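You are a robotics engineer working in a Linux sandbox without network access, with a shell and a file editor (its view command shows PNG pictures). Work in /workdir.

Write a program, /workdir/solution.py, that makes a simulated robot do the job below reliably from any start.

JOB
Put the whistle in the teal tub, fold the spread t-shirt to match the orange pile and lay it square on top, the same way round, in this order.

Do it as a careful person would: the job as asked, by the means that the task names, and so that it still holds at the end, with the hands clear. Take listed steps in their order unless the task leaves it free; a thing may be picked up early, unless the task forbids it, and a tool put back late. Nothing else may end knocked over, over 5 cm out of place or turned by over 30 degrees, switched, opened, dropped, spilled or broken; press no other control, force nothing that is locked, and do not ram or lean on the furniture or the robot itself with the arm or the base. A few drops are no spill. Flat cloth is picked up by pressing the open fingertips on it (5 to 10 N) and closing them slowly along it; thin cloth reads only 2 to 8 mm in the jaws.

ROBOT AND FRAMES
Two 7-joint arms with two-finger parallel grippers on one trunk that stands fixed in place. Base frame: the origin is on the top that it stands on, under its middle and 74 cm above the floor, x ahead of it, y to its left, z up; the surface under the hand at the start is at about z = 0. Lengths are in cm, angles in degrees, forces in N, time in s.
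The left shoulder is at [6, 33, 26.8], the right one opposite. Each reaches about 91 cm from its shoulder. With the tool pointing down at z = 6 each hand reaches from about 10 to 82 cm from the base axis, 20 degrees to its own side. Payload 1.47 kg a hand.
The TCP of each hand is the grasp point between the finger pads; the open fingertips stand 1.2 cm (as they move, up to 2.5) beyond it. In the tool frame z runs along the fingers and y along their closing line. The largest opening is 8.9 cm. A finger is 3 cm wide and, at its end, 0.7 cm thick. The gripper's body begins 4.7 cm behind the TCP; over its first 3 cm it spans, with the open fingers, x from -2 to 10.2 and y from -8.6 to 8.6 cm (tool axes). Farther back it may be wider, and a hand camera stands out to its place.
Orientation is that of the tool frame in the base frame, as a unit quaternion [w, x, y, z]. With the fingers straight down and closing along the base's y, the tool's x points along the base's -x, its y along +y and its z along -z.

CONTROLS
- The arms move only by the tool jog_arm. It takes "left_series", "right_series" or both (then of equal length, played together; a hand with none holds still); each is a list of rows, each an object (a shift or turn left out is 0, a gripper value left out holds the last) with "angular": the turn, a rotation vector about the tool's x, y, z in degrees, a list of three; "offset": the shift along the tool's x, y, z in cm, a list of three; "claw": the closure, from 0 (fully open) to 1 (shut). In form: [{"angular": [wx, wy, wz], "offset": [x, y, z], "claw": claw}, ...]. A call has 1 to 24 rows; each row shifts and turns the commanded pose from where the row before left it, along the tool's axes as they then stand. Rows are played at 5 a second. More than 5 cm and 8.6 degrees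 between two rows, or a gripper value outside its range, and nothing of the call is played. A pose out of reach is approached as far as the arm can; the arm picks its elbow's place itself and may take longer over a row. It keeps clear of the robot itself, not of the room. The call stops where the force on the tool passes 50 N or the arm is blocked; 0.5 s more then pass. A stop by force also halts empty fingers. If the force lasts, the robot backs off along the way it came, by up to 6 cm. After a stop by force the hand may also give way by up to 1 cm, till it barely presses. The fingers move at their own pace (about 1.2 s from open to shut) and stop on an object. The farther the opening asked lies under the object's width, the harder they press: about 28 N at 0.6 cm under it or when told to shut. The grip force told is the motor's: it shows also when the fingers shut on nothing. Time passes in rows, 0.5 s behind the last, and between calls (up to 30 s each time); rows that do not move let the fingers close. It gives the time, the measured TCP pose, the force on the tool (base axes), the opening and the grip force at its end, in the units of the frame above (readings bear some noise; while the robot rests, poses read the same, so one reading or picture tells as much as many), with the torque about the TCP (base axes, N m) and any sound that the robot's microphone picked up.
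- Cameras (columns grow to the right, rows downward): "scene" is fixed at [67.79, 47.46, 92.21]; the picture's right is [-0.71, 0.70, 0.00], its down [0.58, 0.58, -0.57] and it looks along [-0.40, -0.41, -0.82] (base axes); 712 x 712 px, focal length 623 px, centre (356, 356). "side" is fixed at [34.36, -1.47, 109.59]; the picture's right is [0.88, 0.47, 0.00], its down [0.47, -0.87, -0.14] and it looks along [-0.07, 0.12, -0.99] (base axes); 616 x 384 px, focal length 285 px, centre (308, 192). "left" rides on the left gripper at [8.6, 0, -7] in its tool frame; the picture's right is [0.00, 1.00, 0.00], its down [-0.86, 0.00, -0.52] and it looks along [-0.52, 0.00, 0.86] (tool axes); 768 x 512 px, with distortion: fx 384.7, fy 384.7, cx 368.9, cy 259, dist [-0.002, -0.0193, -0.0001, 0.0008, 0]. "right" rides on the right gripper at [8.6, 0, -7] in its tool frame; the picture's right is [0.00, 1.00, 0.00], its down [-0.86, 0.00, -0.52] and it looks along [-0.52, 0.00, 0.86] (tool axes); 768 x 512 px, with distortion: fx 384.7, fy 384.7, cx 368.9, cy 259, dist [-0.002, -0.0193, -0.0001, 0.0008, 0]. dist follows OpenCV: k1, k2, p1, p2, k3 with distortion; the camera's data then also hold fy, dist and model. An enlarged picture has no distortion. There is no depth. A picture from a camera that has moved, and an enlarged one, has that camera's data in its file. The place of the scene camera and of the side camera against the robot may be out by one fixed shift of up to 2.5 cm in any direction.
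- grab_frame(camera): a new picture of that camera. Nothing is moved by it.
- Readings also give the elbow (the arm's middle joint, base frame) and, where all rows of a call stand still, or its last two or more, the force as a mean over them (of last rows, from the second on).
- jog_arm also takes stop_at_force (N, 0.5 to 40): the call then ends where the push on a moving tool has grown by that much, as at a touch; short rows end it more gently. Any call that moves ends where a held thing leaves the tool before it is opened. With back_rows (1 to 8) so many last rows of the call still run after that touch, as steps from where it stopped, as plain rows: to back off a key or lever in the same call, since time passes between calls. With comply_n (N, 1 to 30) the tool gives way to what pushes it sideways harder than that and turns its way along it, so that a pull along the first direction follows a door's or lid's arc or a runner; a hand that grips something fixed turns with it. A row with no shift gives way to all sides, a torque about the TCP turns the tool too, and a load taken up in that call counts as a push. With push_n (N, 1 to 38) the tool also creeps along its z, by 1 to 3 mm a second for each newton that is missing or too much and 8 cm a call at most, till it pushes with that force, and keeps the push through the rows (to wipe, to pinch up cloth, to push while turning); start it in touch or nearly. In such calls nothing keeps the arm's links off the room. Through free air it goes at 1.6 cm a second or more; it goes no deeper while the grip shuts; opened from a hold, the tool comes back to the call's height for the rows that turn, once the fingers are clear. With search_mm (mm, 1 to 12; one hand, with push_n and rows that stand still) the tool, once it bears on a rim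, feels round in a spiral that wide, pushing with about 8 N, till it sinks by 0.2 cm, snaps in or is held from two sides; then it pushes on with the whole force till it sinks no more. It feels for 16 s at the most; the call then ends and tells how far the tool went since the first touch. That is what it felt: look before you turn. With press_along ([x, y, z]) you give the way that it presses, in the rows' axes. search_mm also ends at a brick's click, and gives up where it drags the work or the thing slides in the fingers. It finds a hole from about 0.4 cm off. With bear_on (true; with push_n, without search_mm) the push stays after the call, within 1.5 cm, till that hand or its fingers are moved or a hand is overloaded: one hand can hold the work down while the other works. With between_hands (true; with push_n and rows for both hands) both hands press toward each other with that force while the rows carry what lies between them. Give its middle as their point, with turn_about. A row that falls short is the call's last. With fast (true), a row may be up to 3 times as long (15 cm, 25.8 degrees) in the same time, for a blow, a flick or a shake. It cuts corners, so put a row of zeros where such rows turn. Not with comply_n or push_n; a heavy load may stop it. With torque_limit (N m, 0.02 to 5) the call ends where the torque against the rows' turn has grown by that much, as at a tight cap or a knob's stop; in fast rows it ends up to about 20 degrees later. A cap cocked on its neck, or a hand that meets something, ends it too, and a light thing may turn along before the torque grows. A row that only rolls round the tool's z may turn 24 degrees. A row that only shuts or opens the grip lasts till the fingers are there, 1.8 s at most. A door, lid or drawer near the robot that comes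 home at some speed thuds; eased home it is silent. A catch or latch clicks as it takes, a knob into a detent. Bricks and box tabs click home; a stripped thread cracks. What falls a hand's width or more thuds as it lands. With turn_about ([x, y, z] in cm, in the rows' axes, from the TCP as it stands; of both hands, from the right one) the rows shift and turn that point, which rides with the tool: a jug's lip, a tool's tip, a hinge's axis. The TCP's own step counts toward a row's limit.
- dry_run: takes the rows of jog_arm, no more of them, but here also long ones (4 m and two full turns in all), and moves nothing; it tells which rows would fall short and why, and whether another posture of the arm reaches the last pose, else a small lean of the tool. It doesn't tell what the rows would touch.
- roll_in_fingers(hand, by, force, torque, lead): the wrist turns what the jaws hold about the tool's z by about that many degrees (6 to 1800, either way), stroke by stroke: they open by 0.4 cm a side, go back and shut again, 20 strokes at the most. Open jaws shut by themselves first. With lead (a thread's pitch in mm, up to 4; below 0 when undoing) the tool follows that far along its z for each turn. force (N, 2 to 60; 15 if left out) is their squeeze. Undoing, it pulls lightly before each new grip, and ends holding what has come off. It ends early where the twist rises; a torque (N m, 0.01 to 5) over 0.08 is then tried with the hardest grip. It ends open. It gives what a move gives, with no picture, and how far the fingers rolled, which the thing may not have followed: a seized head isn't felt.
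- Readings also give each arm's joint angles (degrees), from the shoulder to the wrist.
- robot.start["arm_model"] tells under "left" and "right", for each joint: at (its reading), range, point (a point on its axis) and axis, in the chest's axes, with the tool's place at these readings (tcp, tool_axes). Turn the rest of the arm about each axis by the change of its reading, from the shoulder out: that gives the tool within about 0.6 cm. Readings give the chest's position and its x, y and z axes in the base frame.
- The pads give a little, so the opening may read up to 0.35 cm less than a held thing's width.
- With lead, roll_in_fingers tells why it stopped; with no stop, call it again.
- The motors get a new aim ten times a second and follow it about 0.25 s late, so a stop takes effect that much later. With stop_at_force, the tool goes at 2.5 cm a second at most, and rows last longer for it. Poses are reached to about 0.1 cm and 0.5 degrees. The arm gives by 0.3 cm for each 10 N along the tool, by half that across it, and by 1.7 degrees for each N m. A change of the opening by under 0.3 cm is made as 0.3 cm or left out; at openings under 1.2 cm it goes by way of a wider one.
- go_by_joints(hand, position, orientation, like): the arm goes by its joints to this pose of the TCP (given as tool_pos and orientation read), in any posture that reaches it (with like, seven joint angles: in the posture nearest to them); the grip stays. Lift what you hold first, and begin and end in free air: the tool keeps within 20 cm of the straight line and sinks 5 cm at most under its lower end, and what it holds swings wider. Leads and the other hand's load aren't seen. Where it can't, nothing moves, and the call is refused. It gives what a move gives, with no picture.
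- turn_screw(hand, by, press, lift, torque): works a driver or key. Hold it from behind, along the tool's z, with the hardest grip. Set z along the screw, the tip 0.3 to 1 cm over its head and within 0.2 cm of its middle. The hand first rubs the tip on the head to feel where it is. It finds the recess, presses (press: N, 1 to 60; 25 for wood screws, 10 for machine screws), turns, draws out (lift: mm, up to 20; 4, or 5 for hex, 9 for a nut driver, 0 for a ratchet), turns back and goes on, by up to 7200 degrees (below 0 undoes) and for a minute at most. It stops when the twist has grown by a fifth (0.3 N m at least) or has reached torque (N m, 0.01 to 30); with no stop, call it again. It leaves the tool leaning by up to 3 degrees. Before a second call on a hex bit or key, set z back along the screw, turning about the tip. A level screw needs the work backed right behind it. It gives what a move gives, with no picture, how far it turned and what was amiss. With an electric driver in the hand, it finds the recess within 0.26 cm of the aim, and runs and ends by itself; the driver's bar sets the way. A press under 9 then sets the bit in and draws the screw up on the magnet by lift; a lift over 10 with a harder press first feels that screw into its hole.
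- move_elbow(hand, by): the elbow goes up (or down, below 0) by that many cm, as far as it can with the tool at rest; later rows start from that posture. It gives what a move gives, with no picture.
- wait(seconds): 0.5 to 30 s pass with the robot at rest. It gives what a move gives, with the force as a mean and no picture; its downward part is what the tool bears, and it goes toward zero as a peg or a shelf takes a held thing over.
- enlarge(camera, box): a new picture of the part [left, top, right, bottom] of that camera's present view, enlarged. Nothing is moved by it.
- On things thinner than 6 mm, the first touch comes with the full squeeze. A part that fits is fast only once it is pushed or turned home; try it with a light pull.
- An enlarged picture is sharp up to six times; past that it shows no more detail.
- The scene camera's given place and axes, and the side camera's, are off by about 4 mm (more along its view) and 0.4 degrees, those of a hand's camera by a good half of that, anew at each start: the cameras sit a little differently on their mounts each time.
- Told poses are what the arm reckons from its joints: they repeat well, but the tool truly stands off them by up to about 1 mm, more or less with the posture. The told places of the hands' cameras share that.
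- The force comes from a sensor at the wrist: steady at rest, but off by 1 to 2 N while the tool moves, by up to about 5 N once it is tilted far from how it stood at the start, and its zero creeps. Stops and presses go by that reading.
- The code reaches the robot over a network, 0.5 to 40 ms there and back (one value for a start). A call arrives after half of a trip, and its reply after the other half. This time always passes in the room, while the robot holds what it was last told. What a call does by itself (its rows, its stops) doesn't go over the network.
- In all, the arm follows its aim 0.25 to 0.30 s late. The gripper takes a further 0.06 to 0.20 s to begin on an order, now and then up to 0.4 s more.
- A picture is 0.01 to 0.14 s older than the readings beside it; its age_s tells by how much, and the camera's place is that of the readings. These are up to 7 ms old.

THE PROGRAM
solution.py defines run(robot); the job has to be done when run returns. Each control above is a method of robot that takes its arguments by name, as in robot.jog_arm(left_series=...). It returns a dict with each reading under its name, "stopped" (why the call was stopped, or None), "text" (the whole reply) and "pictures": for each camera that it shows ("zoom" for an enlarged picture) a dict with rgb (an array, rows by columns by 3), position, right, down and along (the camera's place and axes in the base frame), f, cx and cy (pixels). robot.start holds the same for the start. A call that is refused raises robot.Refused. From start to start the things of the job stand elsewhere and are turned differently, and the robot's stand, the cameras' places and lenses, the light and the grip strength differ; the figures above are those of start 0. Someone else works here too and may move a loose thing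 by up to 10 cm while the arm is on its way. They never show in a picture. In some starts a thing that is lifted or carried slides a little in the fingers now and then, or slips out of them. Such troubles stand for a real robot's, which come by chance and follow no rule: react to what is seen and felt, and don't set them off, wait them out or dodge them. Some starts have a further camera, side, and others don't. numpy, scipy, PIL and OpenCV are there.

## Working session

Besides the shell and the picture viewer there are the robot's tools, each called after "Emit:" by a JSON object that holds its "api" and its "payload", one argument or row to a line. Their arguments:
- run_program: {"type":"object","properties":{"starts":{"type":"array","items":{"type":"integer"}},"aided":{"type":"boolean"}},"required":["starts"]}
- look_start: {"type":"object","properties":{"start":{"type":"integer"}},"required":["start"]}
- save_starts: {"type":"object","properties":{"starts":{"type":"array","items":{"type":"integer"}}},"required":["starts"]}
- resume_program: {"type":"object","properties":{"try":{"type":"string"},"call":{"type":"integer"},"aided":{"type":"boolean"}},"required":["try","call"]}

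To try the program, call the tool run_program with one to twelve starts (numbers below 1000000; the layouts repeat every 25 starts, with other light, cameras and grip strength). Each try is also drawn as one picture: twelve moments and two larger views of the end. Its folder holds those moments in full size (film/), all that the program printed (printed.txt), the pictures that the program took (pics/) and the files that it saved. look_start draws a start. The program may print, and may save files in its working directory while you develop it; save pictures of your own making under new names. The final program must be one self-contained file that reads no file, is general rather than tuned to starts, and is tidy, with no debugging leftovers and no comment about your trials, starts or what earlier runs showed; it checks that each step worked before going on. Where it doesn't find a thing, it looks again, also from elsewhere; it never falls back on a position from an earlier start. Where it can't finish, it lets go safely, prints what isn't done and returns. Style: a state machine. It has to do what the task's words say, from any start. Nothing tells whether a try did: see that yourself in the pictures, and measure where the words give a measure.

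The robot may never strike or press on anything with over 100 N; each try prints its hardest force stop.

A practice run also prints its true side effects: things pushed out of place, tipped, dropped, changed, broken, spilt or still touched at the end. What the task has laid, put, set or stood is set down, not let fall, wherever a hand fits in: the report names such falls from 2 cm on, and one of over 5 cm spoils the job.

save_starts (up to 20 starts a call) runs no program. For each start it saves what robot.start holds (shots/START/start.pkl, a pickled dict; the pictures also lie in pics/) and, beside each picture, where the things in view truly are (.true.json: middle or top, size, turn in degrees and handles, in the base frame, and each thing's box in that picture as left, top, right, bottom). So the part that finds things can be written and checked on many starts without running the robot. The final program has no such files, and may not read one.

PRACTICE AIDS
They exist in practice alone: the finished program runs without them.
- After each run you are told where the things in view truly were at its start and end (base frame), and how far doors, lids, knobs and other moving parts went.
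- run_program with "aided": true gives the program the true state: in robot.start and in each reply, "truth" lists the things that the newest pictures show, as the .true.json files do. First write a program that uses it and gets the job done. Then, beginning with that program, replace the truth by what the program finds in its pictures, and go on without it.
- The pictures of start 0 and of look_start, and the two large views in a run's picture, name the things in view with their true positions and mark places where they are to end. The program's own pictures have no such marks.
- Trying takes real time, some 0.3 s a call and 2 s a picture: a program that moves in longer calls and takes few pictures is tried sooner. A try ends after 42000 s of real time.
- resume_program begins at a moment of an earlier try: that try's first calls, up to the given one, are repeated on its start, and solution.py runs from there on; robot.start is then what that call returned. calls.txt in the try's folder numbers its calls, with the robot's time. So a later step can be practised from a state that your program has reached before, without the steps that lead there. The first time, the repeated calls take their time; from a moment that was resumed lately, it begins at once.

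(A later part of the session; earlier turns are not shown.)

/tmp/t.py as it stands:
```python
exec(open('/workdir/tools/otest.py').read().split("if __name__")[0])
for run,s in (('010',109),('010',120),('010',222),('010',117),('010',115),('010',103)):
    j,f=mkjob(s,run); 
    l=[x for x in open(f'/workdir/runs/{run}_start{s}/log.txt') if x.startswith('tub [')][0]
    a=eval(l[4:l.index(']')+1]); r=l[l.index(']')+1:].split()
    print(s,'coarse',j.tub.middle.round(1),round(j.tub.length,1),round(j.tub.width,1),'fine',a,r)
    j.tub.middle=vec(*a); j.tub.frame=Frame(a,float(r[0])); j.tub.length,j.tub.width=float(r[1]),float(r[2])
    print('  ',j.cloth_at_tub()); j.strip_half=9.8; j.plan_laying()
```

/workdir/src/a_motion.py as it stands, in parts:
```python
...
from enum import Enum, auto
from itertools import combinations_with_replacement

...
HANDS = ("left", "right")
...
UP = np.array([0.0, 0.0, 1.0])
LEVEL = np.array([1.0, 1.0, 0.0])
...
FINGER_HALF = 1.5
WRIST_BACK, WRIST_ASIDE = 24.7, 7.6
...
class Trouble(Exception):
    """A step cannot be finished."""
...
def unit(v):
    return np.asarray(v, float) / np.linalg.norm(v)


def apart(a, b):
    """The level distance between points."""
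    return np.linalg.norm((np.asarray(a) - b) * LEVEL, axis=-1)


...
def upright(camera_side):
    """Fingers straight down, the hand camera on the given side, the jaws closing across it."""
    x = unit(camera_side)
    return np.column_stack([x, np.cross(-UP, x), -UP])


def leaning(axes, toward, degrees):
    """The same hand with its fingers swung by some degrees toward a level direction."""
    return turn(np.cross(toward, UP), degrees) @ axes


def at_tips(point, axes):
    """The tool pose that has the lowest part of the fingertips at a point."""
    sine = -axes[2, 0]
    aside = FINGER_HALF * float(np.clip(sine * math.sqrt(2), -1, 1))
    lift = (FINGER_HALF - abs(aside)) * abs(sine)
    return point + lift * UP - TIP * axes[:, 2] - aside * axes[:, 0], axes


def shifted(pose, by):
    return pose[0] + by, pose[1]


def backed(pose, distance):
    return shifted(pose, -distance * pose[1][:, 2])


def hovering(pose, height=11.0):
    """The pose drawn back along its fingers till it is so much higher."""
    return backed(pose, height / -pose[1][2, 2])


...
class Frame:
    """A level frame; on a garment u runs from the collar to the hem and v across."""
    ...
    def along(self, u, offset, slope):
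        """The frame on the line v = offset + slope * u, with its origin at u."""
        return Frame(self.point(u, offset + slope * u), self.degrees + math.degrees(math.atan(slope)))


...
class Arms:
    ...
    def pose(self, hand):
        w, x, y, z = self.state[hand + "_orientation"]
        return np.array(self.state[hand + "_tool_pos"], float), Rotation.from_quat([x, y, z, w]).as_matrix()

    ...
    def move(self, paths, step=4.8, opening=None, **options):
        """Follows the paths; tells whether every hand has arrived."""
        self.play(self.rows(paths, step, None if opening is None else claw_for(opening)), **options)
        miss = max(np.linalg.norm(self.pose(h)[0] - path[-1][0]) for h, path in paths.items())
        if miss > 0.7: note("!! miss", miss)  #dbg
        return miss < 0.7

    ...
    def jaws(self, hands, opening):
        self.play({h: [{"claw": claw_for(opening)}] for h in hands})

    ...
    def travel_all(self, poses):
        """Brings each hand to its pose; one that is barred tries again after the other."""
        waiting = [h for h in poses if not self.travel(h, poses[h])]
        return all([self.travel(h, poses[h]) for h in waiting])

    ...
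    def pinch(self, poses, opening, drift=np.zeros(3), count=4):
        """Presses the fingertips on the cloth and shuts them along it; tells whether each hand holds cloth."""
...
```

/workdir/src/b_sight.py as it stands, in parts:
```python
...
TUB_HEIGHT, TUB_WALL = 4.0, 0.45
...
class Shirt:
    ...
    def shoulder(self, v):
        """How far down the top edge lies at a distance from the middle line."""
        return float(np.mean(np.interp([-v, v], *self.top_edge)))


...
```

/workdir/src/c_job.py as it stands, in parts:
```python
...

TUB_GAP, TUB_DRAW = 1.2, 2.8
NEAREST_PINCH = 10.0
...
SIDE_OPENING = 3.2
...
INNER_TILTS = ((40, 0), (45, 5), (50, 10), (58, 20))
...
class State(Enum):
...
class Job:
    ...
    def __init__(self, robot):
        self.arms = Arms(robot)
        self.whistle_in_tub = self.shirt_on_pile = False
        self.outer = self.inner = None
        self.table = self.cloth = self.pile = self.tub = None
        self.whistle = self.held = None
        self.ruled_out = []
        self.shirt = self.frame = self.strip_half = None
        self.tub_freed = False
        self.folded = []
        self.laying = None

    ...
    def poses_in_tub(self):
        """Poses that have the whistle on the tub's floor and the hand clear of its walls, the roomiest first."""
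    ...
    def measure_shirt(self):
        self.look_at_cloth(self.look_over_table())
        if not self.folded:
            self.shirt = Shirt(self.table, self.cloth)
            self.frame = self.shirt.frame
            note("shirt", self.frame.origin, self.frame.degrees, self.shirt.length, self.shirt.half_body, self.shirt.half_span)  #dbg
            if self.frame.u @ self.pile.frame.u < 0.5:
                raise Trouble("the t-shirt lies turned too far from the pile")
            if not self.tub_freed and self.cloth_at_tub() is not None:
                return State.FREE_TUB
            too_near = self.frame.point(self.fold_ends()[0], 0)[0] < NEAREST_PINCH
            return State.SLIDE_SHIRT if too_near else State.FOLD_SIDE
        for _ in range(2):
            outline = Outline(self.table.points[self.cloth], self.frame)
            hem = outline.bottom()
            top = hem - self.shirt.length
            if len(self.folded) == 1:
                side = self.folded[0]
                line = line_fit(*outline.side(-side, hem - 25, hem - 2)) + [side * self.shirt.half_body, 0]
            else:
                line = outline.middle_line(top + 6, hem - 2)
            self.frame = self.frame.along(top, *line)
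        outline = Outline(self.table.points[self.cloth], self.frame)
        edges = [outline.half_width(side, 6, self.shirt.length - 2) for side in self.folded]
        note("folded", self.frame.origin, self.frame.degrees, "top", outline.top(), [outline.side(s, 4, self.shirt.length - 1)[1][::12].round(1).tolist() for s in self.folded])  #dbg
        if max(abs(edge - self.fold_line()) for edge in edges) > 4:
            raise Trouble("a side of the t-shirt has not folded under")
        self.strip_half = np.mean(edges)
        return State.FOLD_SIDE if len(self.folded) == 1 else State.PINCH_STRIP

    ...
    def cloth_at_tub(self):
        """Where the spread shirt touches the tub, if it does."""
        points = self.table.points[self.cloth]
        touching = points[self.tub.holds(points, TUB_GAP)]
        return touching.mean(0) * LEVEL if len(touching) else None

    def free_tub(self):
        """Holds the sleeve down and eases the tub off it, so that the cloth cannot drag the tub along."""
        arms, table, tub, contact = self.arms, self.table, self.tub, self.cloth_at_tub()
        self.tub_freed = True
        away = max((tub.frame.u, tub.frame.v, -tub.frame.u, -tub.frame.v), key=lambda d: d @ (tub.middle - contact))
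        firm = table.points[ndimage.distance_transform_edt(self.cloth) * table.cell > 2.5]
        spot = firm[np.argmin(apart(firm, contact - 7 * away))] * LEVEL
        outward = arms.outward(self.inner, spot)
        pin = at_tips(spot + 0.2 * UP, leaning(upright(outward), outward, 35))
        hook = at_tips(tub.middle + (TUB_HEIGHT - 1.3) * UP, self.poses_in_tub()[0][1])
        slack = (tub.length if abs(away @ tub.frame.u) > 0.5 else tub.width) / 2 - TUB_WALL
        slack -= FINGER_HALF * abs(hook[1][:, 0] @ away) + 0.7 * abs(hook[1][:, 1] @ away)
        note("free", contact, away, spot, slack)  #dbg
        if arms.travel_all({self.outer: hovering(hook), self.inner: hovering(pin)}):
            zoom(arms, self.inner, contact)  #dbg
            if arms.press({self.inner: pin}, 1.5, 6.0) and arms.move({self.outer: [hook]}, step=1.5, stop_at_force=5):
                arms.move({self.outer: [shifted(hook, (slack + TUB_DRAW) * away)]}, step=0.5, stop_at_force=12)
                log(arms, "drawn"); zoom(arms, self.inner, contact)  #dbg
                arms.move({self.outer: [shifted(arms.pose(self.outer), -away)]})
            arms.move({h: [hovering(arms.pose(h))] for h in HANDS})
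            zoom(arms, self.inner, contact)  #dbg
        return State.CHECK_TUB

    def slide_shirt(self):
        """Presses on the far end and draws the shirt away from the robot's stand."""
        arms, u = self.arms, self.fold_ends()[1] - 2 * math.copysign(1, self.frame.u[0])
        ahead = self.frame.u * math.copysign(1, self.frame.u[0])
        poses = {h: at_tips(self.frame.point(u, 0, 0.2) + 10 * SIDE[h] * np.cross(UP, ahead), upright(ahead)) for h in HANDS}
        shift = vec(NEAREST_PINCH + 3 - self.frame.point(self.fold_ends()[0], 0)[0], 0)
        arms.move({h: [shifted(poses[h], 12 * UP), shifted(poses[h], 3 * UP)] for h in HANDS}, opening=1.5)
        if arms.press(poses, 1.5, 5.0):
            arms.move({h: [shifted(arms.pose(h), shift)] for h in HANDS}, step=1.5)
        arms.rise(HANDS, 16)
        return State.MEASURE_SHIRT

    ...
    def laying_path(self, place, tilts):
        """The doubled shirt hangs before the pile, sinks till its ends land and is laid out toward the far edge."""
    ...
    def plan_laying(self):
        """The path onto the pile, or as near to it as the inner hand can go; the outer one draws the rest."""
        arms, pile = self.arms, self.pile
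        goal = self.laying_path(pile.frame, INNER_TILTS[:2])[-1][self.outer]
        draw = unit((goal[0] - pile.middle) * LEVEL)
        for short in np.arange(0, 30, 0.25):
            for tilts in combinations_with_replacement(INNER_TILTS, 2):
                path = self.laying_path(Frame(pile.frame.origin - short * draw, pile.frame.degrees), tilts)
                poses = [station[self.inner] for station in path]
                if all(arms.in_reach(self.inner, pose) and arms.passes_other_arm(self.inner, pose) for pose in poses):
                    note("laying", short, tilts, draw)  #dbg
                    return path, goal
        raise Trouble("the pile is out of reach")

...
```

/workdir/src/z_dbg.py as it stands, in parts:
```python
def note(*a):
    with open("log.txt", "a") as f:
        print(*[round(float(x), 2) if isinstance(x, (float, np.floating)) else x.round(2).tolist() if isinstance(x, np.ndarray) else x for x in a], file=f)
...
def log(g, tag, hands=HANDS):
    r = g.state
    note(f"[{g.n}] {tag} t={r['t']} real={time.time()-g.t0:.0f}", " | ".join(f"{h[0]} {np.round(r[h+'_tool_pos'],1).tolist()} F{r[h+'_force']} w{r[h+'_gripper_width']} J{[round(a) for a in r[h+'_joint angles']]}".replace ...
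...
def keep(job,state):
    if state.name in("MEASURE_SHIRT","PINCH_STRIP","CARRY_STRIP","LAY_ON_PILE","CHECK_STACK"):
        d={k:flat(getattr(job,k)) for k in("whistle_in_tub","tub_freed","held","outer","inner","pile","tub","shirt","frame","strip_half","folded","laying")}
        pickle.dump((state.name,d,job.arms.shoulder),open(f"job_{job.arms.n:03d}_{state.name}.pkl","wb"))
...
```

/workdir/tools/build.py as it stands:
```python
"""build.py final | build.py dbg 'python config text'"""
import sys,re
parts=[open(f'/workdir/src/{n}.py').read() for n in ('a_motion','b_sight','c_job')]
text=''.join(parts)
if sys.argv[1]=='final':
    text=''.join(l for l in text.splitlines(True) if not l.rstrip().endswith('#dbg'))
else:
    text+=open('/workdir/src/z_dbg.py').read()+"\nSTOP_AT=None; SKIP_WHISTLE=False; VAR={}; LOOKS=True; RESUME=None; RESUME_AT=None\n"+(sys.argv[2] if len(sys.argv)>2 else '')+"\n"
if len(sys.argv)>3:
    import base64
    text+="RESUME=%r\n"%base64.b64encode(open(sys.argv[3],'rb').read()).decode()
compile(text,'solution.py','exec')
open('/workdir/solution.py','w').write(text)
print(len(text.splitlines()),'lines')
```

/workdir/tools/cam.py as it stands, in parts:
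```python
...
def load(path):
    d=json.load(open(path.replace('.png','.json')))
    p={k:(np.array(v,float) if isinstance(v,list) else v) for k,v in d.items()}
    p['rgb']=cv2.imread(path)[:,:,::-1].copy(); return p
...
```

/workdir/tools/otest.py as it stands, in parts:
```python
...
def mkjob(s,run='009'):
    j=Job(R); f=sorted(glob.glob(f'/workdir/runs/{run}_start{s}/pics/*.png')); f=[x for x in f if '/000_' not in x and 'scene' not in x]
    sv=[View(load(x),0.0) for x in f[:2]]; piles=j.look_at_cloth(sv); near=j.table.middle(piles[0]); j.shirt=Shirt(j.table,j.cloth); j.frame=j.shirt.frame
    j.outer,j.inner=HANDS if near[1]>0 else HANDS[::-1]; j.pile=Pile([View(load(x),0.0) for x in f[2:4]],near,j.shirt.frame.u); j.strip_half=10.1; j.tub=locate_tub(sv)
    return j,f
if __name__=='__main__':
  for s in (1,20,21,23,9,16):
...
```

View /workdir/view/a.png

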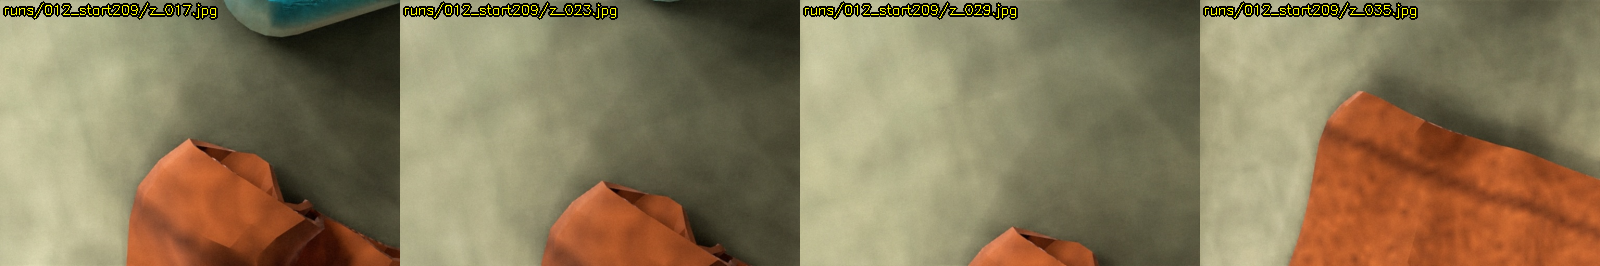

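```bash
cd /workdir; python3 - <<'E'
p='src/c_job.py'; s=open(p).read()
old=s[s.index("    def free_tub(self):"):s.index("    def slide_shirt(self):")]
s=s.replace(old,'''    def free_tub(self):
        """Holds the sleeve and eases the tub off it, so that the cloth cannot drag the tub along."""
        arms, table, tub, contact = self.arms, self.table, self.tub, self.cloth_at_tub()
        away = max((tub.frame.u, tub.frame.v, -tub.frame.u, -tub.frame.v), key=lambda d: d @ (tub.middle - contact))
        firm = table.points[ndimage.distance_transform_edt(self.cloth) * table.cell > 2.0]
        spot = firm[np.argmin(apart(firm, contact - 3.5 * away))] * LEVEL
        outward = arms.outward(self.inner, spot)
        hold = at_tips(spot + 0.2 * UP, leaning(upright(outward), outward, 25))
        axes = self.poses_in_tub()[0][1]
        to_wall = (tub.length if abs(away @ tub.frame.u) > 0.5 else tub.width) / 2 - TUB_WALL
        to_wall -= FINGER_HALF * abs(axes[:, 0] @ away) + 0.7 * abs(axes[:, 1] @ away)
        hook = at_tips(tub.middle + (to_wall - 1.0) * away + (TUB_HEIGHT - 1.3) * UP, axes)
        note("free", contact, away, spot, to_wall)  #dbg
        if not arms.travel_all({self.outer: hovering(hook), self.inner: hovering(hold)}):
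            raise Trouble("the hands cannot get to the sleeve that touches the tub")
        if arms.pinch({self.inner: hold}, SIDE_OPENING):
            arms.move({self.inner: [shifted(arms.pose(self.inner), 0.5 * UP)]})
            if arms.move({self.outer: [hook]}, step=1.5, stop_at_force=5):
                self.tub_drawn += 1
                arms.move({self.outer: [shifted(hook, (1.0 + TUB_DRAW) * away)]}, step=0.4, stop_at_force=15)
                log(arms, "drawn")  #dbg
                arms.move({self.outer: [shifted(arms.pose(self.outer), -away)]})
        arms.jaws([self.inner], SIDE_OPENING)
        arms.move({self.outer: [hovering(arms.pose(self.outer))], self.inner: [hovering(hold)]})
        return State.CHECK_TUB

''')
s=s.replace("if not self.tub_freed and self.cloth_at_tub() is not None:","if self.tub_drawn < 2 and self.cloth_at_tub() is not None:")
s=s.replace("self.tub_freed = False","self.tub_drawn = 0").replace("TUB_GAP, TUB_DRAW = 1.2, 2.8","TUB_GAP, TUB_DRAW = 1.0, 3.0")
open(p,'w').write(s)
p='src/z_dbg.py'; s=open(p).read(); s=s.replace('"tub_freed"','"tub_drawn"'); open(p,'w').write(s)
E
cat runs/009_start16/log.txt | cut -c1-200 | tail -22; python3 - <<'E'
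import json
for c in('scene',):
    a=json.load(open(f'/workdir/shots/16/pics/000_{c}.true.json')); t=a['things'] if isinstance(a,dict) else a
    for x in t: print({k:v for k,v in x.items() if k not in('box',)})
E
```

```text
   truth over {'own_corners': [[47.7,-34.4,6.9],[48.0,-49.5,7.5],[47.9,-41.3,12.8],[46.7,-43.4,12.9]],'neck': [51.6,-43.9,7.6],'top_z': 31.4}
follow [9.04, 2.48, 0.0] 3.0
[69] CARRY_STRIP t=106.8 real=1709 l [48.2,-35.6,32.5] F[-0.3,-0.1,-0.4] w0.63 J[61,56,-26,33,50,65,-49] | r [48.6,-50.2,32.2] F[-0.3,0.2,-0.1] w0.76 J[5,-4,-26,106,-2,78,69]
laying 11.0 (40, 0) [-0.78, -0.63, 0.0]
!! None ['left hand out of reach, approached as far as the arm can: row 1 (row 1: the arm is stretched; short by 1.2 cm and 2.0 degrees)']
!! miss 1.17
   truth over {'own_corners': [[47.5,-35.3,6.8],[49.3,-51.2,7.5],[49.3,-42.9,12.8],[48.2,-44.4,12.9]],'neck': [52.4,-45.0,7.7],'top_z': 31.4}
follow [0.24, -1.48, 0.0] -1.02
[72] LAY_ON_PILE t=107.6 real=1746 l [48.3,-36.3,32.5] F[0.0,-2.5,-0.4] w0.63 J[57,63,-25,20,49,67,-42] | r [49.9,-51.9,32.2] F[-0.5,2.0,0.0] w0.76 J[4,0,-27,102,0,79,63]
!! stopped in row 11 (left hand): the held thing left the tool; the commanded pose is now the measured one []
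!! miss 30.02
[73] laid t=113.2 real=1910 l [43.9,-37.3,28.5] F[-0.3,0.2,0.0] w0.0 J[51,73,-103,-5,125,75,-32] | r [32.6,-53.2,17.6] F[-0.2,0.1,0.1] w0.73 J[-6,-26,-30,148,-16,56,62]
   truth laid {'own_corners': [[39.3,-31.1,0.2],[42.9,-51.1,3.0],[36.9,-45.9,0.5],[42.1,-41.1,0.1]],'neck': [42.2,-43.6,0.2],'top_z': 16.7}
!! None ['left hand out of reach, approached as far as the arm can: row 1 (row 1: joint 4 at its end (1 is at the shoulder); short by 2.0 cm and 0.0 degrees)']
!! miss 12.36
[79] CHECK_STACK t=122.2 real=2181 l [44.1,-36.6,30.2] F[-0.2,0.0,0.1] w2.21 J[51,71,-102,-4,125,77,-32] | r [14.3,-60.6,22.9] F[-0.5,0.0,0.4] w2.24 J[-29,-47,-36,148,-26,74,38]
pile [36.9, -47.9, 0.0] 199.6 35.12 21.86 6.8
   truth top {'own_corners': [[35.0,-37.9,0.5],[33.3,-58.1,1.5],[29.0,-52.3,0.7],[33.5,-48.9,0.1]],'neck': [32.9,-51.4,0.2],'top_z': 11.3}
   truth near {'own_corners': [[35.0,-37.9,0.5],[33.3,-58.1,1.5],[29.0,-52.3,0.7],[33.5,-48.9,0.1]],'neck': [32.9,-51.4,0.2],'top_z': 11.3}
   truth a {'own_corners': [[35.0,-37.9,0.5],[33.3,-58.1,1.5],[29.0,-52.3,0.7],[33.5,-48.9,0.1]],'neck': [32.9,-51.4,0.2],'top_z': 11.3}
   truth b {'own_corners': [[35.0,-37.9,0.5],[33.3,-58.1,1.5],[29.0,-52.3,0.7],[33.5,-48.9,0.1]],'neck': [32.9,-51.4,0.2],'top_z': 11.3}
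stack 3.7 2.09 9.35 -2.36 1.78
{'name': 'whistle', 'centre': [37.8, 27.3, 0.9], 'size': [4.9, 2.2, 1.8], 'yaw': -135.0, 'tilt': 0, 'foot_top_z': [0.0, 1.8]}
{'name': 'teal tub', 'top': [39.6, -58.1, 0.4], 'size': [11.0, 6.6], 'yaw': -77.0}
{'name': 'orange t-shirt', 'centre': [31.4, -6.7, 0.2], 'corners': [[5.2, 11.1, 0.2], [5.7, -25.3, 0.3], [44.5, -33.9, 0.3], [43.7, 21.0, 0.3]], 'top_z': 0.8, 'own_corners': [[5.2, 11.1, 0.2], [5.7, -25.3, 0.3], [44.5, -33.9, 0.3], [43.7, 21.0, 0.3]], 'lies_open': 1.0, 'neck': [53.8, -6.3, 0.2]}
{'name': 'teal tub', 'centre': [39.6, -58.1, 2.0], 'size': [12.0, 7.5, 4.0], 'yaw': -77.0, 'tilt': 0, 'foot_top_z': [0.0, 4.0]}
{'name': 'folded orange t-shirt', 'centre': [14.5, -55.3, 3.1], 'size': [21.5, 24.4, 2.1], 'yaw': -89.0, 'tilt': 0, 'foot_top_z': [2.1, 4.1]}
{'name': 'folded orange t-shirt', 'centre': [15.3, -54.8, 1.0], 'size': [21.5, 24.4, 2.1], 'yaw': -91.0, 'tilt': 0, 'foot_top_z': [-0.2, 2.2]}
```

View /workdir/runs/009_start16/film.png

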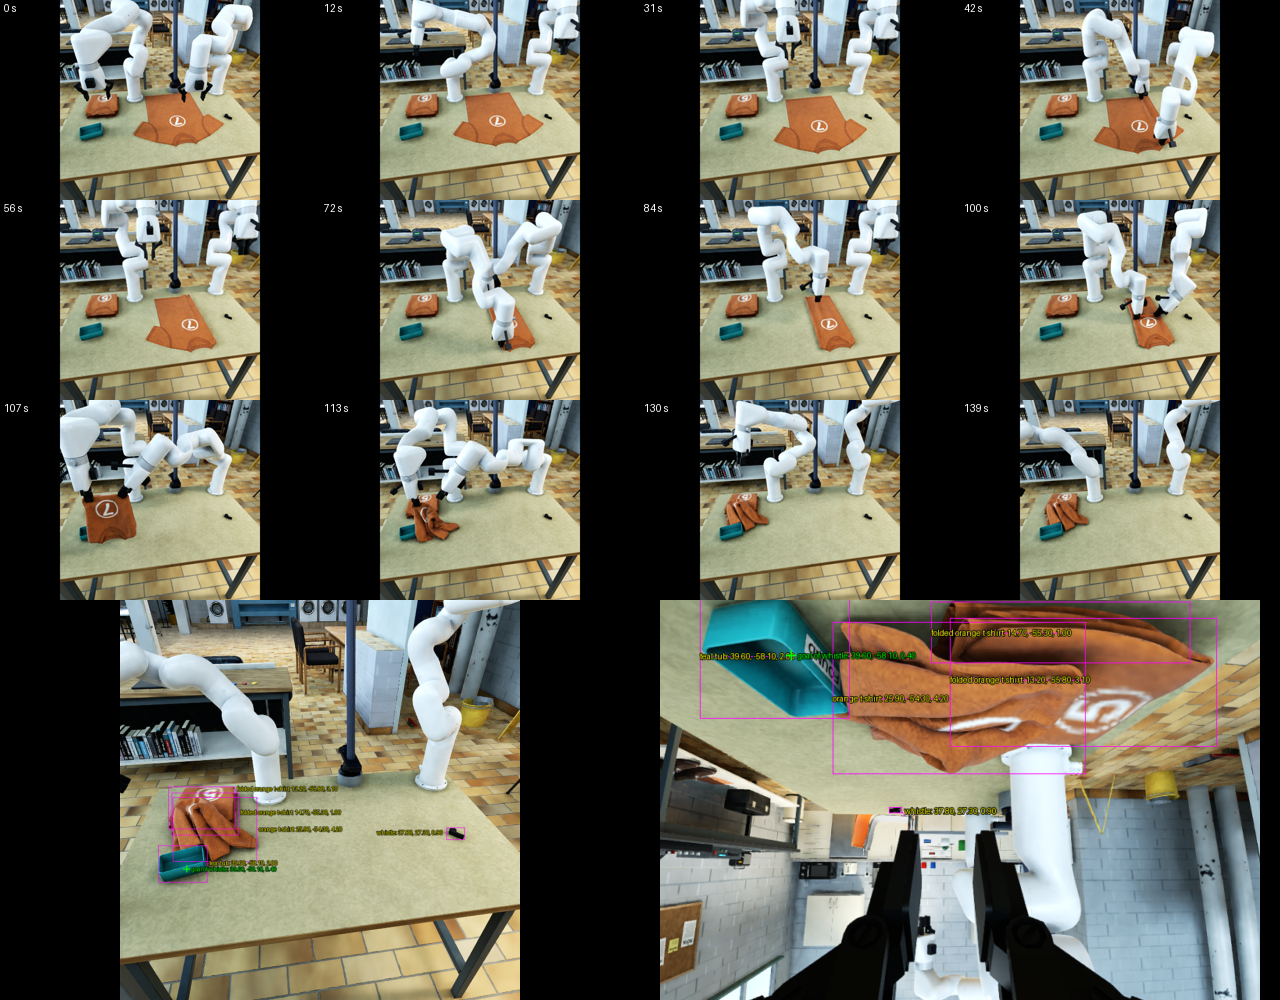

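```bash
cd /workdir; python3 tools/build.py dbg ''; cat > /tmp/t3.py <<'E'
exec(open('/workdir/tools/otest.py').read().split("if __name__")[0])
j,f=mkjob(16,'009'); j.strip_half=9.6; arms=j.arms; pile=j.pile
print(pile.frame.origin,pile.frame.degrees,j.tub.middle)
def span(hand,pose):
    p,axes=pose; w=p-WRIST_BACK*axes[:,2]-arms.shoulder[hand]; a=w@axes[:,2]; return round(math.hypot(a,np.linalg.norm(w-a*axes[:,2])-WRIST_ASIDE),1)
def clr(hand,pose):
    wrist = backed(pose, WRIST_BACK)[0]
    links = np.vstack([np.linspace(arms.shoulder[hand], wrist, 40), np.linspace(wrist, pose[0], 20)])
    return round(float(apart(links, arms.shoulder[HANDS[hand == "left"]]).min()),1)
goal = j.laying_path(pile.frame, INNER_TILTS[:2])[-1][j.outer]; draw = unit((goal[0] - pile.middle) * LEVEL); print(goal[0],draw)
for short in (10,12,14,16,18):
  for t in ((40,0),(50,10),(58,20),(58,0),(45,-20),(58,-20),(58,-35)):
    path=j.laying_path(Frame(pile.frame.origin - short * draw, pile.frame.degrees),(t,t))
    print(short,t,[span(j.inner,s[j.inner]) for s in path],[clr(j.inner,s[j.inner]) for s in path], path[0][j.inner][0].round(1),path[-1][j.inner][0].round(1))
E
python3 /tmp/t3.py
```

```text
1234 lines
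[ 26.68642373 -55.30883427   0.        ] 180.8952793518509 [ 39.60000229 -58.35000992   0.        ]
[  4.79082582 -62.30180528   7.9       ] [-0.82655078 -0.56286216  0.        ]
10 (40, 0) [68.1, 59.1, 54.7, 54.6] [32.3, 18.2, 7.7, 6.7] [ 40.9 -44.7  33.5] [ 12.8 -42.8   8.3]
10 (50, 10) [63.7, 55.9, 52.7, 52.7] [31.0, 15.7, 5.8, 4.8] [ 40.8 -44.3  33.4] [ 12.7 -42.4   8.2]
10 (58, 20) [60.8, 54.5, 52.1, 52.1] [28.1, 12.7, 3.6, 2.7] [ 40.5 -44.   33.3] [ 12.4 -42.1   8. ]
10 (58, 0) [62.4, 54.7, 51.8, 51.8] [34.7, 18.2, 7.7, 6.7] [ 40.9 -43.9  33.3] [ 12.8 -42.    8. ]
10 (45, -20) [69.9, 59.9, 54.9, 54.8] [36.7, 21.5, 10.8, 9.9] [ 41.2 -44.6  33.5] [ 13.1 -42.7   8.2]
10 (58, -20) [66.6, 57.1, 52.8, 52.7] [37.1, 21.5, 10.8, 9.9] [ 41.4 -44.   33.3] [ 13.3 -42.1   8. ]
10 (58, -35) [71.2, 60.7, 55.4, 55.2] [37.4, 22.3, 12.3, 11.5] [ 41.7 -44.1  33.3] [ 13.6 -42.3   8. ]
12 (40, 0) [68.2, 58.8, 53.8, 53.7] [33.8, 19.9, 9.4, 8.4] [ 42.6 -43.8  33.5] [ 14.5 -41.7   8.3]
12 (50, 10) [63.7, 55.5, 51.8, 51.7] [32.6, 17.5, 7.6, 6.6] [ 42.4 -43.5  33.4] [ 14.3 -41.3   8.2]
12 (58, 20) [60.8, 54.0, 51.1, 51.1] [29.8, 14.6, 5.6, 4.7] [ 42.1 -43.2  33.3] [ 14. -41.   8.]
12 (58, 0) [62.5, 54.3, 50.9, 50.9] [36.3, 19.9, 9.4, 8.4] [ 42.6 -43.1  33.3] [ 14.5 -40.9   8. ]
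12 (45, -20) [70.1, 59.8, 54.2, 54.0] [38.1, 22.8, 12.0, 11.1] [ 42.8 -43.7  33.5] [ 14.7 -41.6   8.2]
12 (58, -20) [66.9, 56.9, 52.1, 52.0] [38.4, 22.8, 12.0, 11.1] [ 43.  -43.2  33.3] [ 14.9 -41.    8. ]
12 (58, -35) [71.6, 60.7, 54.8, 54.6] [38.7, 23.3, 13.0, 12.2] [ 43.4 -43.3  33.3] [ 15.2 -41.2   8. ]
14 (40, 0) [68.3, 58.5, 53.0, 52.8] [35.3, 21.5, 11.0, 10.0] [ 44.3 -43.   33.5] [ 16.1 -40.6   8.3]
14 (50, 10) [63.8, 55.2, 50.9, 50.8] [34.2, 19.3, 9.4, 8.4] [ 44.1 -42.7  33.4] [ 16.  -40.2   8.2]
14 (58, 20) [60.8, 53.6, 50.2, 50.2] [31.5, 16.4, 7.5, 6.6] [ 43.8 -42.3  33.3] [ 15.7 -39.9   8. ]
14 (58, 0) [62.7, 54.1, 50.1, 50.0] [37.8, 21.5, 11.0, 10.0] [ 44.2 -42.3  33.3] [ 16.1 -39.8   8. ]
14 (45, -20) [70.4, 59.6, 53.5, 53.3] [39.4, 24.1, 13.2, 12.3] [ 44.5 -42.9  33.5] [ 16.4 -40.5   8.2]
14 (58, -20) [67.2, 56.8, 51.4, 51.2] [39.8, 24.1, 13.2, 12.3] [ 44.7 -42.3  33.3] [ 16.6 -39.9   8. ]
14 (58, -35) [72.0, 60.7, 54.3, 54.0] [40.1, 24.5, 13.8, 13.0] [ 45.  -42.5  33.3] [ 16.9 -40.    8. ]
16 (40, 0) [68.5, 58.3, 52.2, 52.0] [36.7, 23.2, 12.7, 11.7] [ 45.9 -42.2  33.5] [ 17.8 -39.4   8.3]
16 (50, 10) [63.9, 54.9, 50.0, 49.9] [35.7, 21.0, 11.3, 10.3] [ 45.7 -41.8  33.4] [ 17.6 -39.1   8.2]
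16 (58, 20) [60.9, 53.3, 49.3, 49.3] [33.2, 18.2, 9.5, 8.6] [ 45.5 -41.5  33.3] [ 17.3 -38.8   8. ]
16 (58, 0) [62.9, 53.8, 49.3, 49.2] [39.3, 23.2, 12.7, 11.7] [ 45.9 -41.4  33.3] [ 17.8 -38.7   8. ]
16 (45, -20) [70.7, 59.6, 52.8, 52.6] [40.7, 25.3, 14.4, 13.4] [ 46.2 -42.1  33.5] [ 18.  -39.3   8.2]
16 (58, -20) [67.6, 56.8, 50.8, 50.6] [41.2, 25.4, 14.4, 13.5] [ 46.4 -41.5  33.3] [ 18.2 -38.7   8. ]
16 (58, -35) [72.5, 60.8, 53.8, 53.5] [41.6, 25.7, 14.8, 13.9] [ 46.7 -41.7  33.3] [ 18.6 -38.9   8. ]
18 (40, 0) [68.7, 58.1, 51.4, 51.3] [38.1, 24.9, 14.4, 13.4] [ 47.6 -41.4  33.5] [ 19.5 -38.3   8.3]
18 (50, 10) [64.1, 54.7, 49.2, 49.1] [37.2, 22.8, 13.1, 12.1] [ 47.4 -41.   33.4] [ 19.3 -37.9   8.2]
18 (58, 20) [61.0, 53.0, 48.5, 48.4] [34.8, 20.1, 11.4, 10.5] [ 47.1 -40.7  33.3] [ 19.  -37.6   8. ]
18 (58, 0) [63.2, 53.7, 48.5, 48.4] [40.7, 24.9, 14.4, 13.4] [ 47.6 -40.6  33.3] [ 19.4 -37.5   8. ]
18 (45, -20) [71.1, 59.5, 52.2, 52.0] [41.9, 26.6, 15.6, 14.6] [ 47.8 -41.3  33.5] [ 19.7 -38.2   8.2]
18 (58, -20) [68.0, 56.8, 50.2, 50.0] [42.7, 26.7, 15.6, 14.6] [ 48.  -40.7  33.3] [ 19.9 -37.6   8. ]
18 (58, -35) [73.0, 61.0, 53.4, 53.1] [43.0, 27.0, 15.9, 15.0] [ 48.3 -40.8  33.3] [ 20.2 -37.8   8. ]
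```

```bash
cd /workdir; sed -i 's/from itertools import combinations_with_replacement/from itertools import product/' src/a_motion.py; sed -i 's/combinations_with_replacement(INNER_TILTS, 2)/product(INNER_TILTS, repeat=2)/' src/c_job.py; python3 tools/build.py dbg ''; cat >> /tmp/t.py <<'E'
j,f=mkjob(16,'009'); j.strip_half=9.6; import time; t=time.time(); j.plan_laying(); print(time.time()-t)
E
python3 /tmp/t.py | grep -v coarse
```

```text
1234 lines
   [18.70625  28.471875  0.      ]
laying 0.0 ((40, 0), (58, 20)) [0.82, 0.58, 0.0]
   None
laying 0.0 ((40, 0), (58, 20)) [0.82, 0.58, 0.0]
   None
laying 7.25 ((40, 0), (58, 20)) [0.81, 0.59, 0.0]
   None
laying 7.25 ((40, 0), (58, 20)) [0.82, 0.58, 0.0]
   None
laying 0.0 ((40, 0), (40, 0)) [0.81, 0.58, 0.0]
   None
laying 0.0 ((40, 0), (40, 0)) [0.81, 0.59, 0.0]
laying 17.75 ((58, 20), (40, 0)) [-0.83, -0.56, 0.0]
0.9363982677459717
```

Emit:
{"api": "run_program", "payload": {
  "starts": [316,309,300,302,304,305,306,307,308,310,311,312]
}}

```text
start 316: the program ran to its end; ended at 59 s after 45 calls; force stops 0; side effects: none; picture: runs/013_start316/film.png
truly, at the start (base frame, cm): whistle middle [37.8, 27.3, 0.9], turned -134.0 degrees; teal tub top [39.6, -58.1, 0.4], turned -77.0 degrees; orange t-shirt middle [31.4, -6.7, 0.2], its own corners (two of the hem, then the upper outer ends) [[5.1, 11.1, 0.2], [5.7, -25.3, 0.3], [44.5, -33.9, 0.3], [43.6, 21.0, 0.3]], the middle of its top edge [53.8, -6.3, 0.2], 100% lying open; teal tub middle [39.6, -58.1, 2.0], turned -77.0 degrees; folded orange t-shirt middle [14.5, -55.3, 3.1], turned -89.0 degrees; folded orange t-shirt middle [15.4, -54.8, 1.0], turned -91.0 degrees
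truly, at the end (base frame, cm): whistle middle [40.3, -58.1, 1.3], turned -169.0 degrees; teal tub top [39.6, -58.1, 0.4], turned -77.0 degrees; orange t-shirt middle [31.4, -6.7, 0.2], its own corners (two of the hem, then the upper outer ends) [[5.1, 11.1, 0.2], [5.7, -25.3, 0.3], [44.5, -33.9, 0.3], [43.6, 21.0, 0.3]], the middle of its top edge [53.8, -6.3, 0.2], 100% lying open
Stopped, as the whistle is not in sight.
Not done: the whistle is not in the tub.
Not done: the t-shirt does not lie folded on the pile.

start 309: the program ran to its end; ended at 204 s after 137 calls; force stops 0; side effects: none; picture: runs/013_start309/film.png
truly, at the start (base frame, cm): whistle middle [31.8, -31.1, 0.9], turned 133.0 degrees; teal tub top [22.6, 34.9, 0.4], turned 90.0 degrees; orange t-shirt middle [30.0, 2.1, 0.2], its own corners (two of the hem, then the upper outer ends) [[56.4, -15.5, 0.2], [55.5, 21.0, 0.3], [16.7, 29.1, 0.9], [18.0, -25.7, 0.3]], the middle of its top edge [7.6, 1.5, 0.2], 100% lying open; folded orange t-shirt middle [45.5, 45.3, 3.1], turned 91.0 degrees; teal tub middle [22.6, 34.9, 2.0], turned 90.0 degrees; folded orange t-shirt middle [44.7, 44.8, 1.0], turned 89.0 degrees
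truly, at the end (base frame, cm): whistle middle [21.8, 38.5, 1.3], turned -59.0 degrees; teal tub top [23.2, 38.4, 0.4], turned 105.0 degrees; orange t-shirt middle [46.2, 45.4, 5.5], its own corners (two of the hem, then the upper outer ends) [[37.5, 40.8, 4.7], [37.7, 51.6, 4.9], [39.2, 43.4, 5.8], [38.4, 46.3, 5.8]], the middle of its top edge [33.8, 46.1, 4.3], 29% lying open; folded orange t-shirt middle [45.5, 45.3, 3.1], turned 91.0 degrees; folded orange t-shirt middle [44.7, 44.8, 1.0], turned 89.0 degrees; teal tub middle [23.2, 38.4, 2.0], turned 105.0 degrees

start 300: the program ran to its end; ended at 145 s after 97 calls; force stops 0; side effects: none; picture: runs/013_start300/film.png
truly, at the start (base frame, cm): whistle middle [51.2, -26.1, 0.9], turned -80.0 degrees; teal tub top [22.6, 46.7, 0.4], turned 73.0 degrees; orange t-shirt middle [31.9, 0.7, 0.2], its own corners (two of the hem, then the upper outer ends) [[60.1, -13.8, 0.2], [55.1, 22.3, 0.3], [15.6, 26.1, 0.3], [23.1, -28.2, 0.3]], the middle of its top edge [9.7, -2.4, 0.2], 100% lying open; folded orange t-shirt middle [45.5, 45.3, 3.1], turned 91.0 degrees; folded orange t-shirt middle [44.7, 44.8, 1.0], turned 89.0 degrees; teal tub middle [22.6, 46.7, 2.0], turned 73.0 degrees
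truly, at the end (base frame, cm): whistle middle [21.4, 46.1, 1.3], turned 71.0 degrees; teal tub top [22.5, 47.0, 0.4], turned 73.0 degrees; orange t-shirt middle [46.0, 45.2, 5.7], its own corners (two of the hem, then the upper outer ends) [[36.5, 41.2, 5.6], [35.9, 53.1, 4.7], [40.3, 44.2, 5.9], [39.6, 46.7, 6.4]], the middle of its top edge [34.3, 45.8, 4.3], 27% lying open; folded orange t-shirt middle [45.5, 45.3, 3.1], turned 91.0 degrees; folded orange t-shirt middle [44.7, 44.8, 1.0], turned 89.0 degrees; teal tub middle [22.5, 47.0, 2.0], turned 73.0 degrees

start 302: the program ran to its end; ended at 165 s after 117 calls; force stops 0; side effects: none; picture: runs/013_start302/film.png
truly, at the start (base frame, cm): whistle middle [22.9, -32.4, 0.9], turned -12.0 degrees; teal tub top [21.4, 35.6, 0.4], turned 76.0 degrees; orange t-shirt middle [34.1, 0.9, 0.2], its own corners (two of the hem, then the upper outer ends) [[61.3, -15.5, 0.2], [58.7, 20.9, 0.3], [19.5, 27.4, 0.3], [23.3, -27.3, 0.3]], the middle of its top edge [11.7, -0.6, 0.2], 100% lying open; folded orange t-shirt middle [45.5, 45.3, 3.1], turned 91.0 degrees; folded orange t-shirt middle [44.7, 44.8, 1.0], turned 89.0 degrees; teal tub middle [21.4, 35.6, 2.0], turned 76.0 degrees
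truly, at the end (base frame, cm): whistle middle [20.4, 35.9, 1.3], turned -28.0 degrees; teal tub top [21.6, 35.9, 0.4], turned 76.0 degrees; orange t-shirt middle [45.9, 45.4, 5.5], its own corners (two of the hem, then the upper outer ends) [[34.1, 36.0, 5.2], [35.3, 55.6, 4.4], [41.6, 40.3, 6.4], [39.8, 49.1, 4.7]], the middle of its top edge [33.8, 45.3, 4.3], 28% lying open; folded orange t-shirt middle [45.6, 45.3, 3.1], turned 91.0 degrees; folded orange t-shirt middle [44.7, 44.8, 1.0], turned 89.0 degrees; teal tub middle [21.6, 35.9, 2.0], turned 76.0 degrees

start 304: the program ran to its end; ended at 176 s after 119 calls; force stops 0; side effects: none; picture: runs/013_start304/film.png
truly, at the start (base frame, cm): whistle middle [41.5, -20.2, 0.9], turned 170.0 degrees; teal tub top [19.6, 35.3, 0.4], turned 93.0 degrees; orange t-shirt middle [34.1, 0.9, 0.2], its own corners (two of the hem, then the upper outer ends) [[61.3, -15.5, 0.2], [58.7, 20.9, 0.3], [19.5, 27.4, 0.3], [23.3, -27.3, 0.3]], the middle of its top edge [11.7, -0.6, 0.2], 100% lying open; folded orange t-shirt middle [45.5, 45.3, 3.1], turned 91.0 degrees; folded orange t-shirt middle [44.7, 44.8, 1.0], turned 89.0 degrees; teal tub middle [19.6, 35.3, 2.0], turned 93.0 degrees
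truly, at the end (base frame, cm): whistle middle [17.6, 38.7, 1.3], turned -75.0 degrees; teal tub top [19.4, 38.3, 0.4], turned 93.0 degrees; orange t-shirt middle [46.1, 45.6, 5.6], its own corners (two of the hem, then the upper outer ends) [[37.0, 39.7, 5.2], [37.1, 54.0, 5.4], [39.8, 43.2, 6.5], [40.8, 45.9, 6.7]], the middle of its top edge [33.8, 46.2, 4.3], 28% lying open; folded orange t-shirt middle [45.5, 45.3, 3.1], turned 91.0 degrees; folded orange t-shirt middle [44.7, 44.8, 1.0], turned 89.0 degrees; teal tub middle [19.4, 38.3, 2.0], turned 93.0 degrees

start 305: the program ran to its end; ended at 143 s after 99 calls; force stops 0; side effects: none; picture: runs/013_start305/film.png
truly, at the start (base frame, cm): whistle middle [47.3, -29.2, 0.9], turned -80.0 degrees; teal tub top [14.5, 46.4, 0.4], turned 76.0 degrees; orange t-shirt middle [30.9, 1.9, 0.2], its own corners (two of the hem, then the upper outer ends) [[58.3, -14.1, 0.2], [55.3, 22.2, 0.3], [16.0, 28.2, 0.3], [20.5, -26.5, 0.3]], the middle of its top edge [8.6, 0.1, 0.2], 100% lying open; folded orange t-shirt middle [45.5, 45.3, 3.1], turned 91.0 degrees; folded orange t-shirt middle [44.7, 44.8, 1.0], turned 89.0 degrees
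truly, at the end (base frame, cm): whistle middle [13.9, 43.6, 1.3], turned 86.0 degrees; teal tub top [14.5, 46.4, 0.4], turned 76.0 degrees; orange t-shirt middle [46.0, 45.5, 5.7], its own corners (two of the hem, then the upper outer ends) [[37.1, 40.1, 6.8], [35.7, 50.4, 4.5], [41.5, 43.3, 6.3], [43.1, 41.8, 7.4]], the middle of its top edge [33.9, 45.6, 4.3], 27% lying open; folded orange t-shirt middle [45.5, 45.3, 3.1], turned 91.0 degrees; folded orange t-shirt middle [44.7, 44.8, 1.0], turned 89.0 degrees; teal tub middle [14.5, 46.4, 2.0], turned 76.0 degrees; iron plug middle [10.0, 82.0, 16.0], turned 180.0 degrees

start 306: the program ran to its end; ended at 166 s after 119 calls; force stops 0; side effects: none; picture: runs/013_start306/film.png
truly, at the start (base frame, cm): whistle middle [40.4, -38.8, 0.9], turned -112.0 degrees; teal tub top [18.1, 48.2, 0.4], turned 126.0 degrees; orange t-shirt middle [30.1, -4.0, 0.2], its own corners (two of the hem, then the upper outer ends) [[57.3, -20.3, 0.2], [54.7, 16.0, 0.3], [15.5, 22.5, 0.3], [19.4, -32.2, 0.3]], the middle of its top edge [7.8, -5.5, 0.2], 100% lying open; folded orange t-shirt middle [45.5, 45.3, 3.1], turned 91.0 degrees; folded orange t-shirt middle [44.7, 44.8, 1.0], turned 89.0 degrees
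truly, at the end (base frame, cm): whistle middle [17.1, 47.9, 1.3], turned -106.0 degrees; teal tub top [18.0, 48.3, 0.4], turned 126.0 degrees; orange t-shirt middle [46.2, 45.4, 5.6], its own corners (two of the hem, then the upper outer ends) [[37.2, 33.2, 4.2], [37.6, 49.6, 5.8], [40.0, 45.3, 4.9], [39.4, 46.0, 5.3]], the middle of its top edge [34.3, 45.2, 4.3], 29% lying open; folded orange t-shirt middle [45.5, 45.3, 3.1], turned 91.0 degrees; folded orange t-shirt middle [44.7, 44.8, 1.0], turned 89.0 degrees; teal tub middle [18.0, 48.3, 2.0], turned 126.0 degrees

start 307: the program ran to its end; ended at 143 s after 99 calls; force stops 0; side effects: none; picture: runs/013_start307/film.png
truly, at the start (base frame, cm): whistle middle [39.6, -29.3, 0.9], turned -129.0 degrees; teal tub top [19.0, 48.1, 0.4], turned 108.0 degrees; orange t-shirt middle [32.6, 6.3, 0.2], its own corners (two of the hem, then the upper outer ends) [[60.1, -9.5, 0.2], [56.8, 26.8, 0.3], [17.5, 32.5, 0.3], [22.5, -22.2, 0.3]], the middle of its top edge [10.3, 4.3, 0.2], 100% lying open; folded orange t-shirt middle [45.5, 55.3, 3.1], turned 91.0 degrees; folded orange t-shirt middle [44.7, 54.8, 1.0], turned 89.0 degrees; teal tub middle [19.0, 48.1, 2.0], turned 108.0 degrees
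truly, at the end (base frame, cm): whistle middle [18.5, 47.2, 1.3], turned 25.0 degrees; teal tub top [19.0, 48.1, 0.4], turned 108.0 degrees; orange t-shirt middle [46.2, 55.0, 5.3], its own corners (two of the hem, then the upper outer ends) [[35.0, 47.6, 4.7], [34.7, 60.8, 5.1], [41.5, 48.8, 5.5], [41.3, 58.5, 4.7]], the middle of its top edge [33.9, 55.0, 4.3], 29% lying open; folded orange t-shirt middle [45.5, 55.3, 3.1], turned 91.0 degrees; folded orange t-shirt middle [44.7, 54.8, 1.0], turned 89.0 degrees; teal tub middle [19.0, 48.1, 2.0], turned 108.0 degrees

start 308: the program ran to its end; ended at 142 s after 98 calls; force stops 0; side effects: none; picture: runs/013_start308/film.png
truly, at the start (base frame, cm): whistle middle [33.0, -37.2, 0.9], turned -102.0 degrees; teal tub top [21.3, 30.9, 0.4], turned 80.0 degrees; orange t-shirt middle [31.4, -7.2, 0.2], its own corners (two of the hem, then the upper outer ends) [[58.9, -23.0, 0.2], [55.6, 13.4, 0.3], [16.2, 19.0, 0.3], [21.3, -35.7, 0.3]], the middle of its top edge [9.1, -9.3, 0.2], 100% lying open; folded orange t-shirt middle [45.5, 35.3, 3.1], turned 91.0 degrees; folded orange t-shirt middle [44.7, 34.8, 1.0], turned 89.0 degrees; teal tub middle [21.3, 30.9, 2.0], turned 80.0 degrees
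truly, at the end (base frame, cm): whistle middle [20.6, 32.6, 1.3], turned -93.0 degrees; teal tub top [21.3, 30.9, 0.4], turned 80.0 degrees; orange t-shirt middle [46.0, 35.6, 5.5], its own corners (two of the hem, then the upper outer ends) [[37.2, 29.3, 4.6], [36.0, 39.9, 5.0], [41.2, 35.9, 4.6], [40.6, 40.3, 6.1]], the middle of its top edge [33.9, 34.8, 4.3], 27% lying open; folded orange t-shirt middle [45.5, 35.3, 3.1], turned 91.0 degrees; folded orange t-shirt middle [44.7, 34.8, 1.0], turned 89.0 degrees; teal tub middle [21.3, 30.9, 2.0], turned 80.0 degrees

start 310: the program ran to its end; ended at 143 s after 98 calls; force stops 0; side effects: none; picture: runs/013_start310/film.png
truly, at the start (base frame, cm): whistle middle [41.6, -30.4, 0.9], turned 39.0 degrees; teal tub top [25.0, 38.5, 0.4], turned 89.0 degrees; orange t-shirt middle [33.1, -4.4, 0.2], its own corners (two of the hem, then the upper outer ends) [[59.2, -22.5, 0.2], [59.0, 14.0, 0.3], [20.3, 23.0, 0.3], [20.6, -31.9, 0.3]], the middle of its top edge [10.7, -4.5, 0.2], 100% lying open; folded orange t-shirt middle [45.5, 45.3, 3.1], turned 91.0 degrees; teal tub middle [25.0, 38.5, 2.0], turned 89.0 degrees; folded orange t-shirt middle [44.7, 44.8, 1.0], turned 89.0 degrees
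truly, at the end (base frame, cm): whistle middle [24.5, 37.6, 1.3], turned 37.0 degrees; teal tub top [25.1, 38.5, 0.4], turned 89.0 degrees; orange t-shirt middle [46.0, 45.0, 5.5], its own corners (two of the hem, then the upper outer ends) [[36.7, 37.2, 4.5], [34.6, 54.2, 4.1], [41.9, 45.1, 4.6], [38.5, 47.1, 5.1]], the middle of its top edge [33.6, 43.8, 4.2], 29% lying open; folded orange t-shirt middle [45.5, 45.3, 3.1], turned 91.0 degrees; folded orange t-shirt middle [44.7, 44.8, 1.0], turned 89.0 degrees; teal tub middle [25.1, 38.5, 2.0], turned 89.0 degrees

start 311: the program ran to its end; ended at 139 s after 100 calls; force stops 0; side effects: none; picture: runs/013_start311/film.png
truly, at the start (base frame, cm): whistle middle [39.0, -24.7, 0.9], turned -64.0 degrees; teal tub top [20.2, 38.9, 0.4], turned 103.0 degrees; orange t-shirt middle [31.1, 0.3, 0.2], its own corners (two of the hem, then the upper outer ends) [[58.6, -15.6, 0.2], [55.3, 20.8, 0.3], [16.0, 26.5, 0.3], [20.9, -28.1, 0.3]], the middle of its top edge [8.8, -1.7, 0.2], 100% lying open; teal tub middle [20.2, 38.9, 2.0], turned 103.0 degrees; folded orange t-shirt middle [45.5, 45.3, 3.1], turned 91.0 degrees; folded orange t-shirt middle [44.7, 44.8, 1.0], turned 89.0 degrees
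truly, at the end (base frame, cm): whistle middle [19.9, 38.4, 1.3], turned 113.0 degrees; teal tub top [20.2, 38.9, 0.4], turned 103.0 degrees; orange t-shirt middle [46.1, 45.6, 5.8], its own corners (two of the hem, then the upper outer ends) [[36.1, 36.9, 5.0], [36.2, 50.8, 5.2], [38.9, 43.3, 5.0], [41.2, 46.5, 5.4]], the middle of its top edge [34.1, 45.3, 4.3], 28% lying open; folded orange t-shirt middle [45.5, 45.3, 3.1], turned 91.0 degrees; folded orange t-shirt middle [44.7, 44.8, 1.0], turned 89.0 degrees; teal tub middle [20.2, 38.9, 2.0], turned 103.0 degrees

start 312: the program ran to its end; ended at 127 s after 90 calls; force stops 0; side effects: none; picture: runs/013_start312/film.png
truly, at the start (base frame, cm): whistle middle [19.2, -30.0, 0.9], turned -56.0 degrees; teal tub top [19.5, 38.6, 0.4], turned 107.0 degrees; orange t-shirt middle [36.8, 1.7, 0.2], its own corners (two of the hem, then the upper outer ends) [[63.7, -15.2, 0.2], [61.8, 21.2, 0.3], [22.7, 28.4, 0.3], [25.5, -26.4, 0.3]], the middle of its top edge [14.4, 0.5, 0.2], 100% lying open; teal tub middle [19.5, 38.6, 2.0], turned 107.0 degrees; folded orange t-shirt middle [45.5, 45.3, 3.1], turned 91.0 degrees; folded orange t-shirt middle [44.7, 44.8, 1.0], turned 89.0 degrees
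truly, at the end (base frame, cm): whistle middle [18.2, 38.0, 1.3], turned 113.0 degrees; teal tub top [19.1, 38.5, 0.4], turned 107.0 degrees; orange t-shirt middle [36.8, -10.2, 1.4], its own corners (two of the hem, then the upper outer ends) [[62.4, -4.1, 0.2], [61.3, -7.9, 1.0], [24.5, -9.8, 0.5], [24.8, -5.7, 1.8]], the middle of its top edge [16.9, -13.6, 1.0], 31% lying open
Stopped, as the hands cannot get above the t-shirt.
Not done: the t-shirt does not lie folded on the pile.
```

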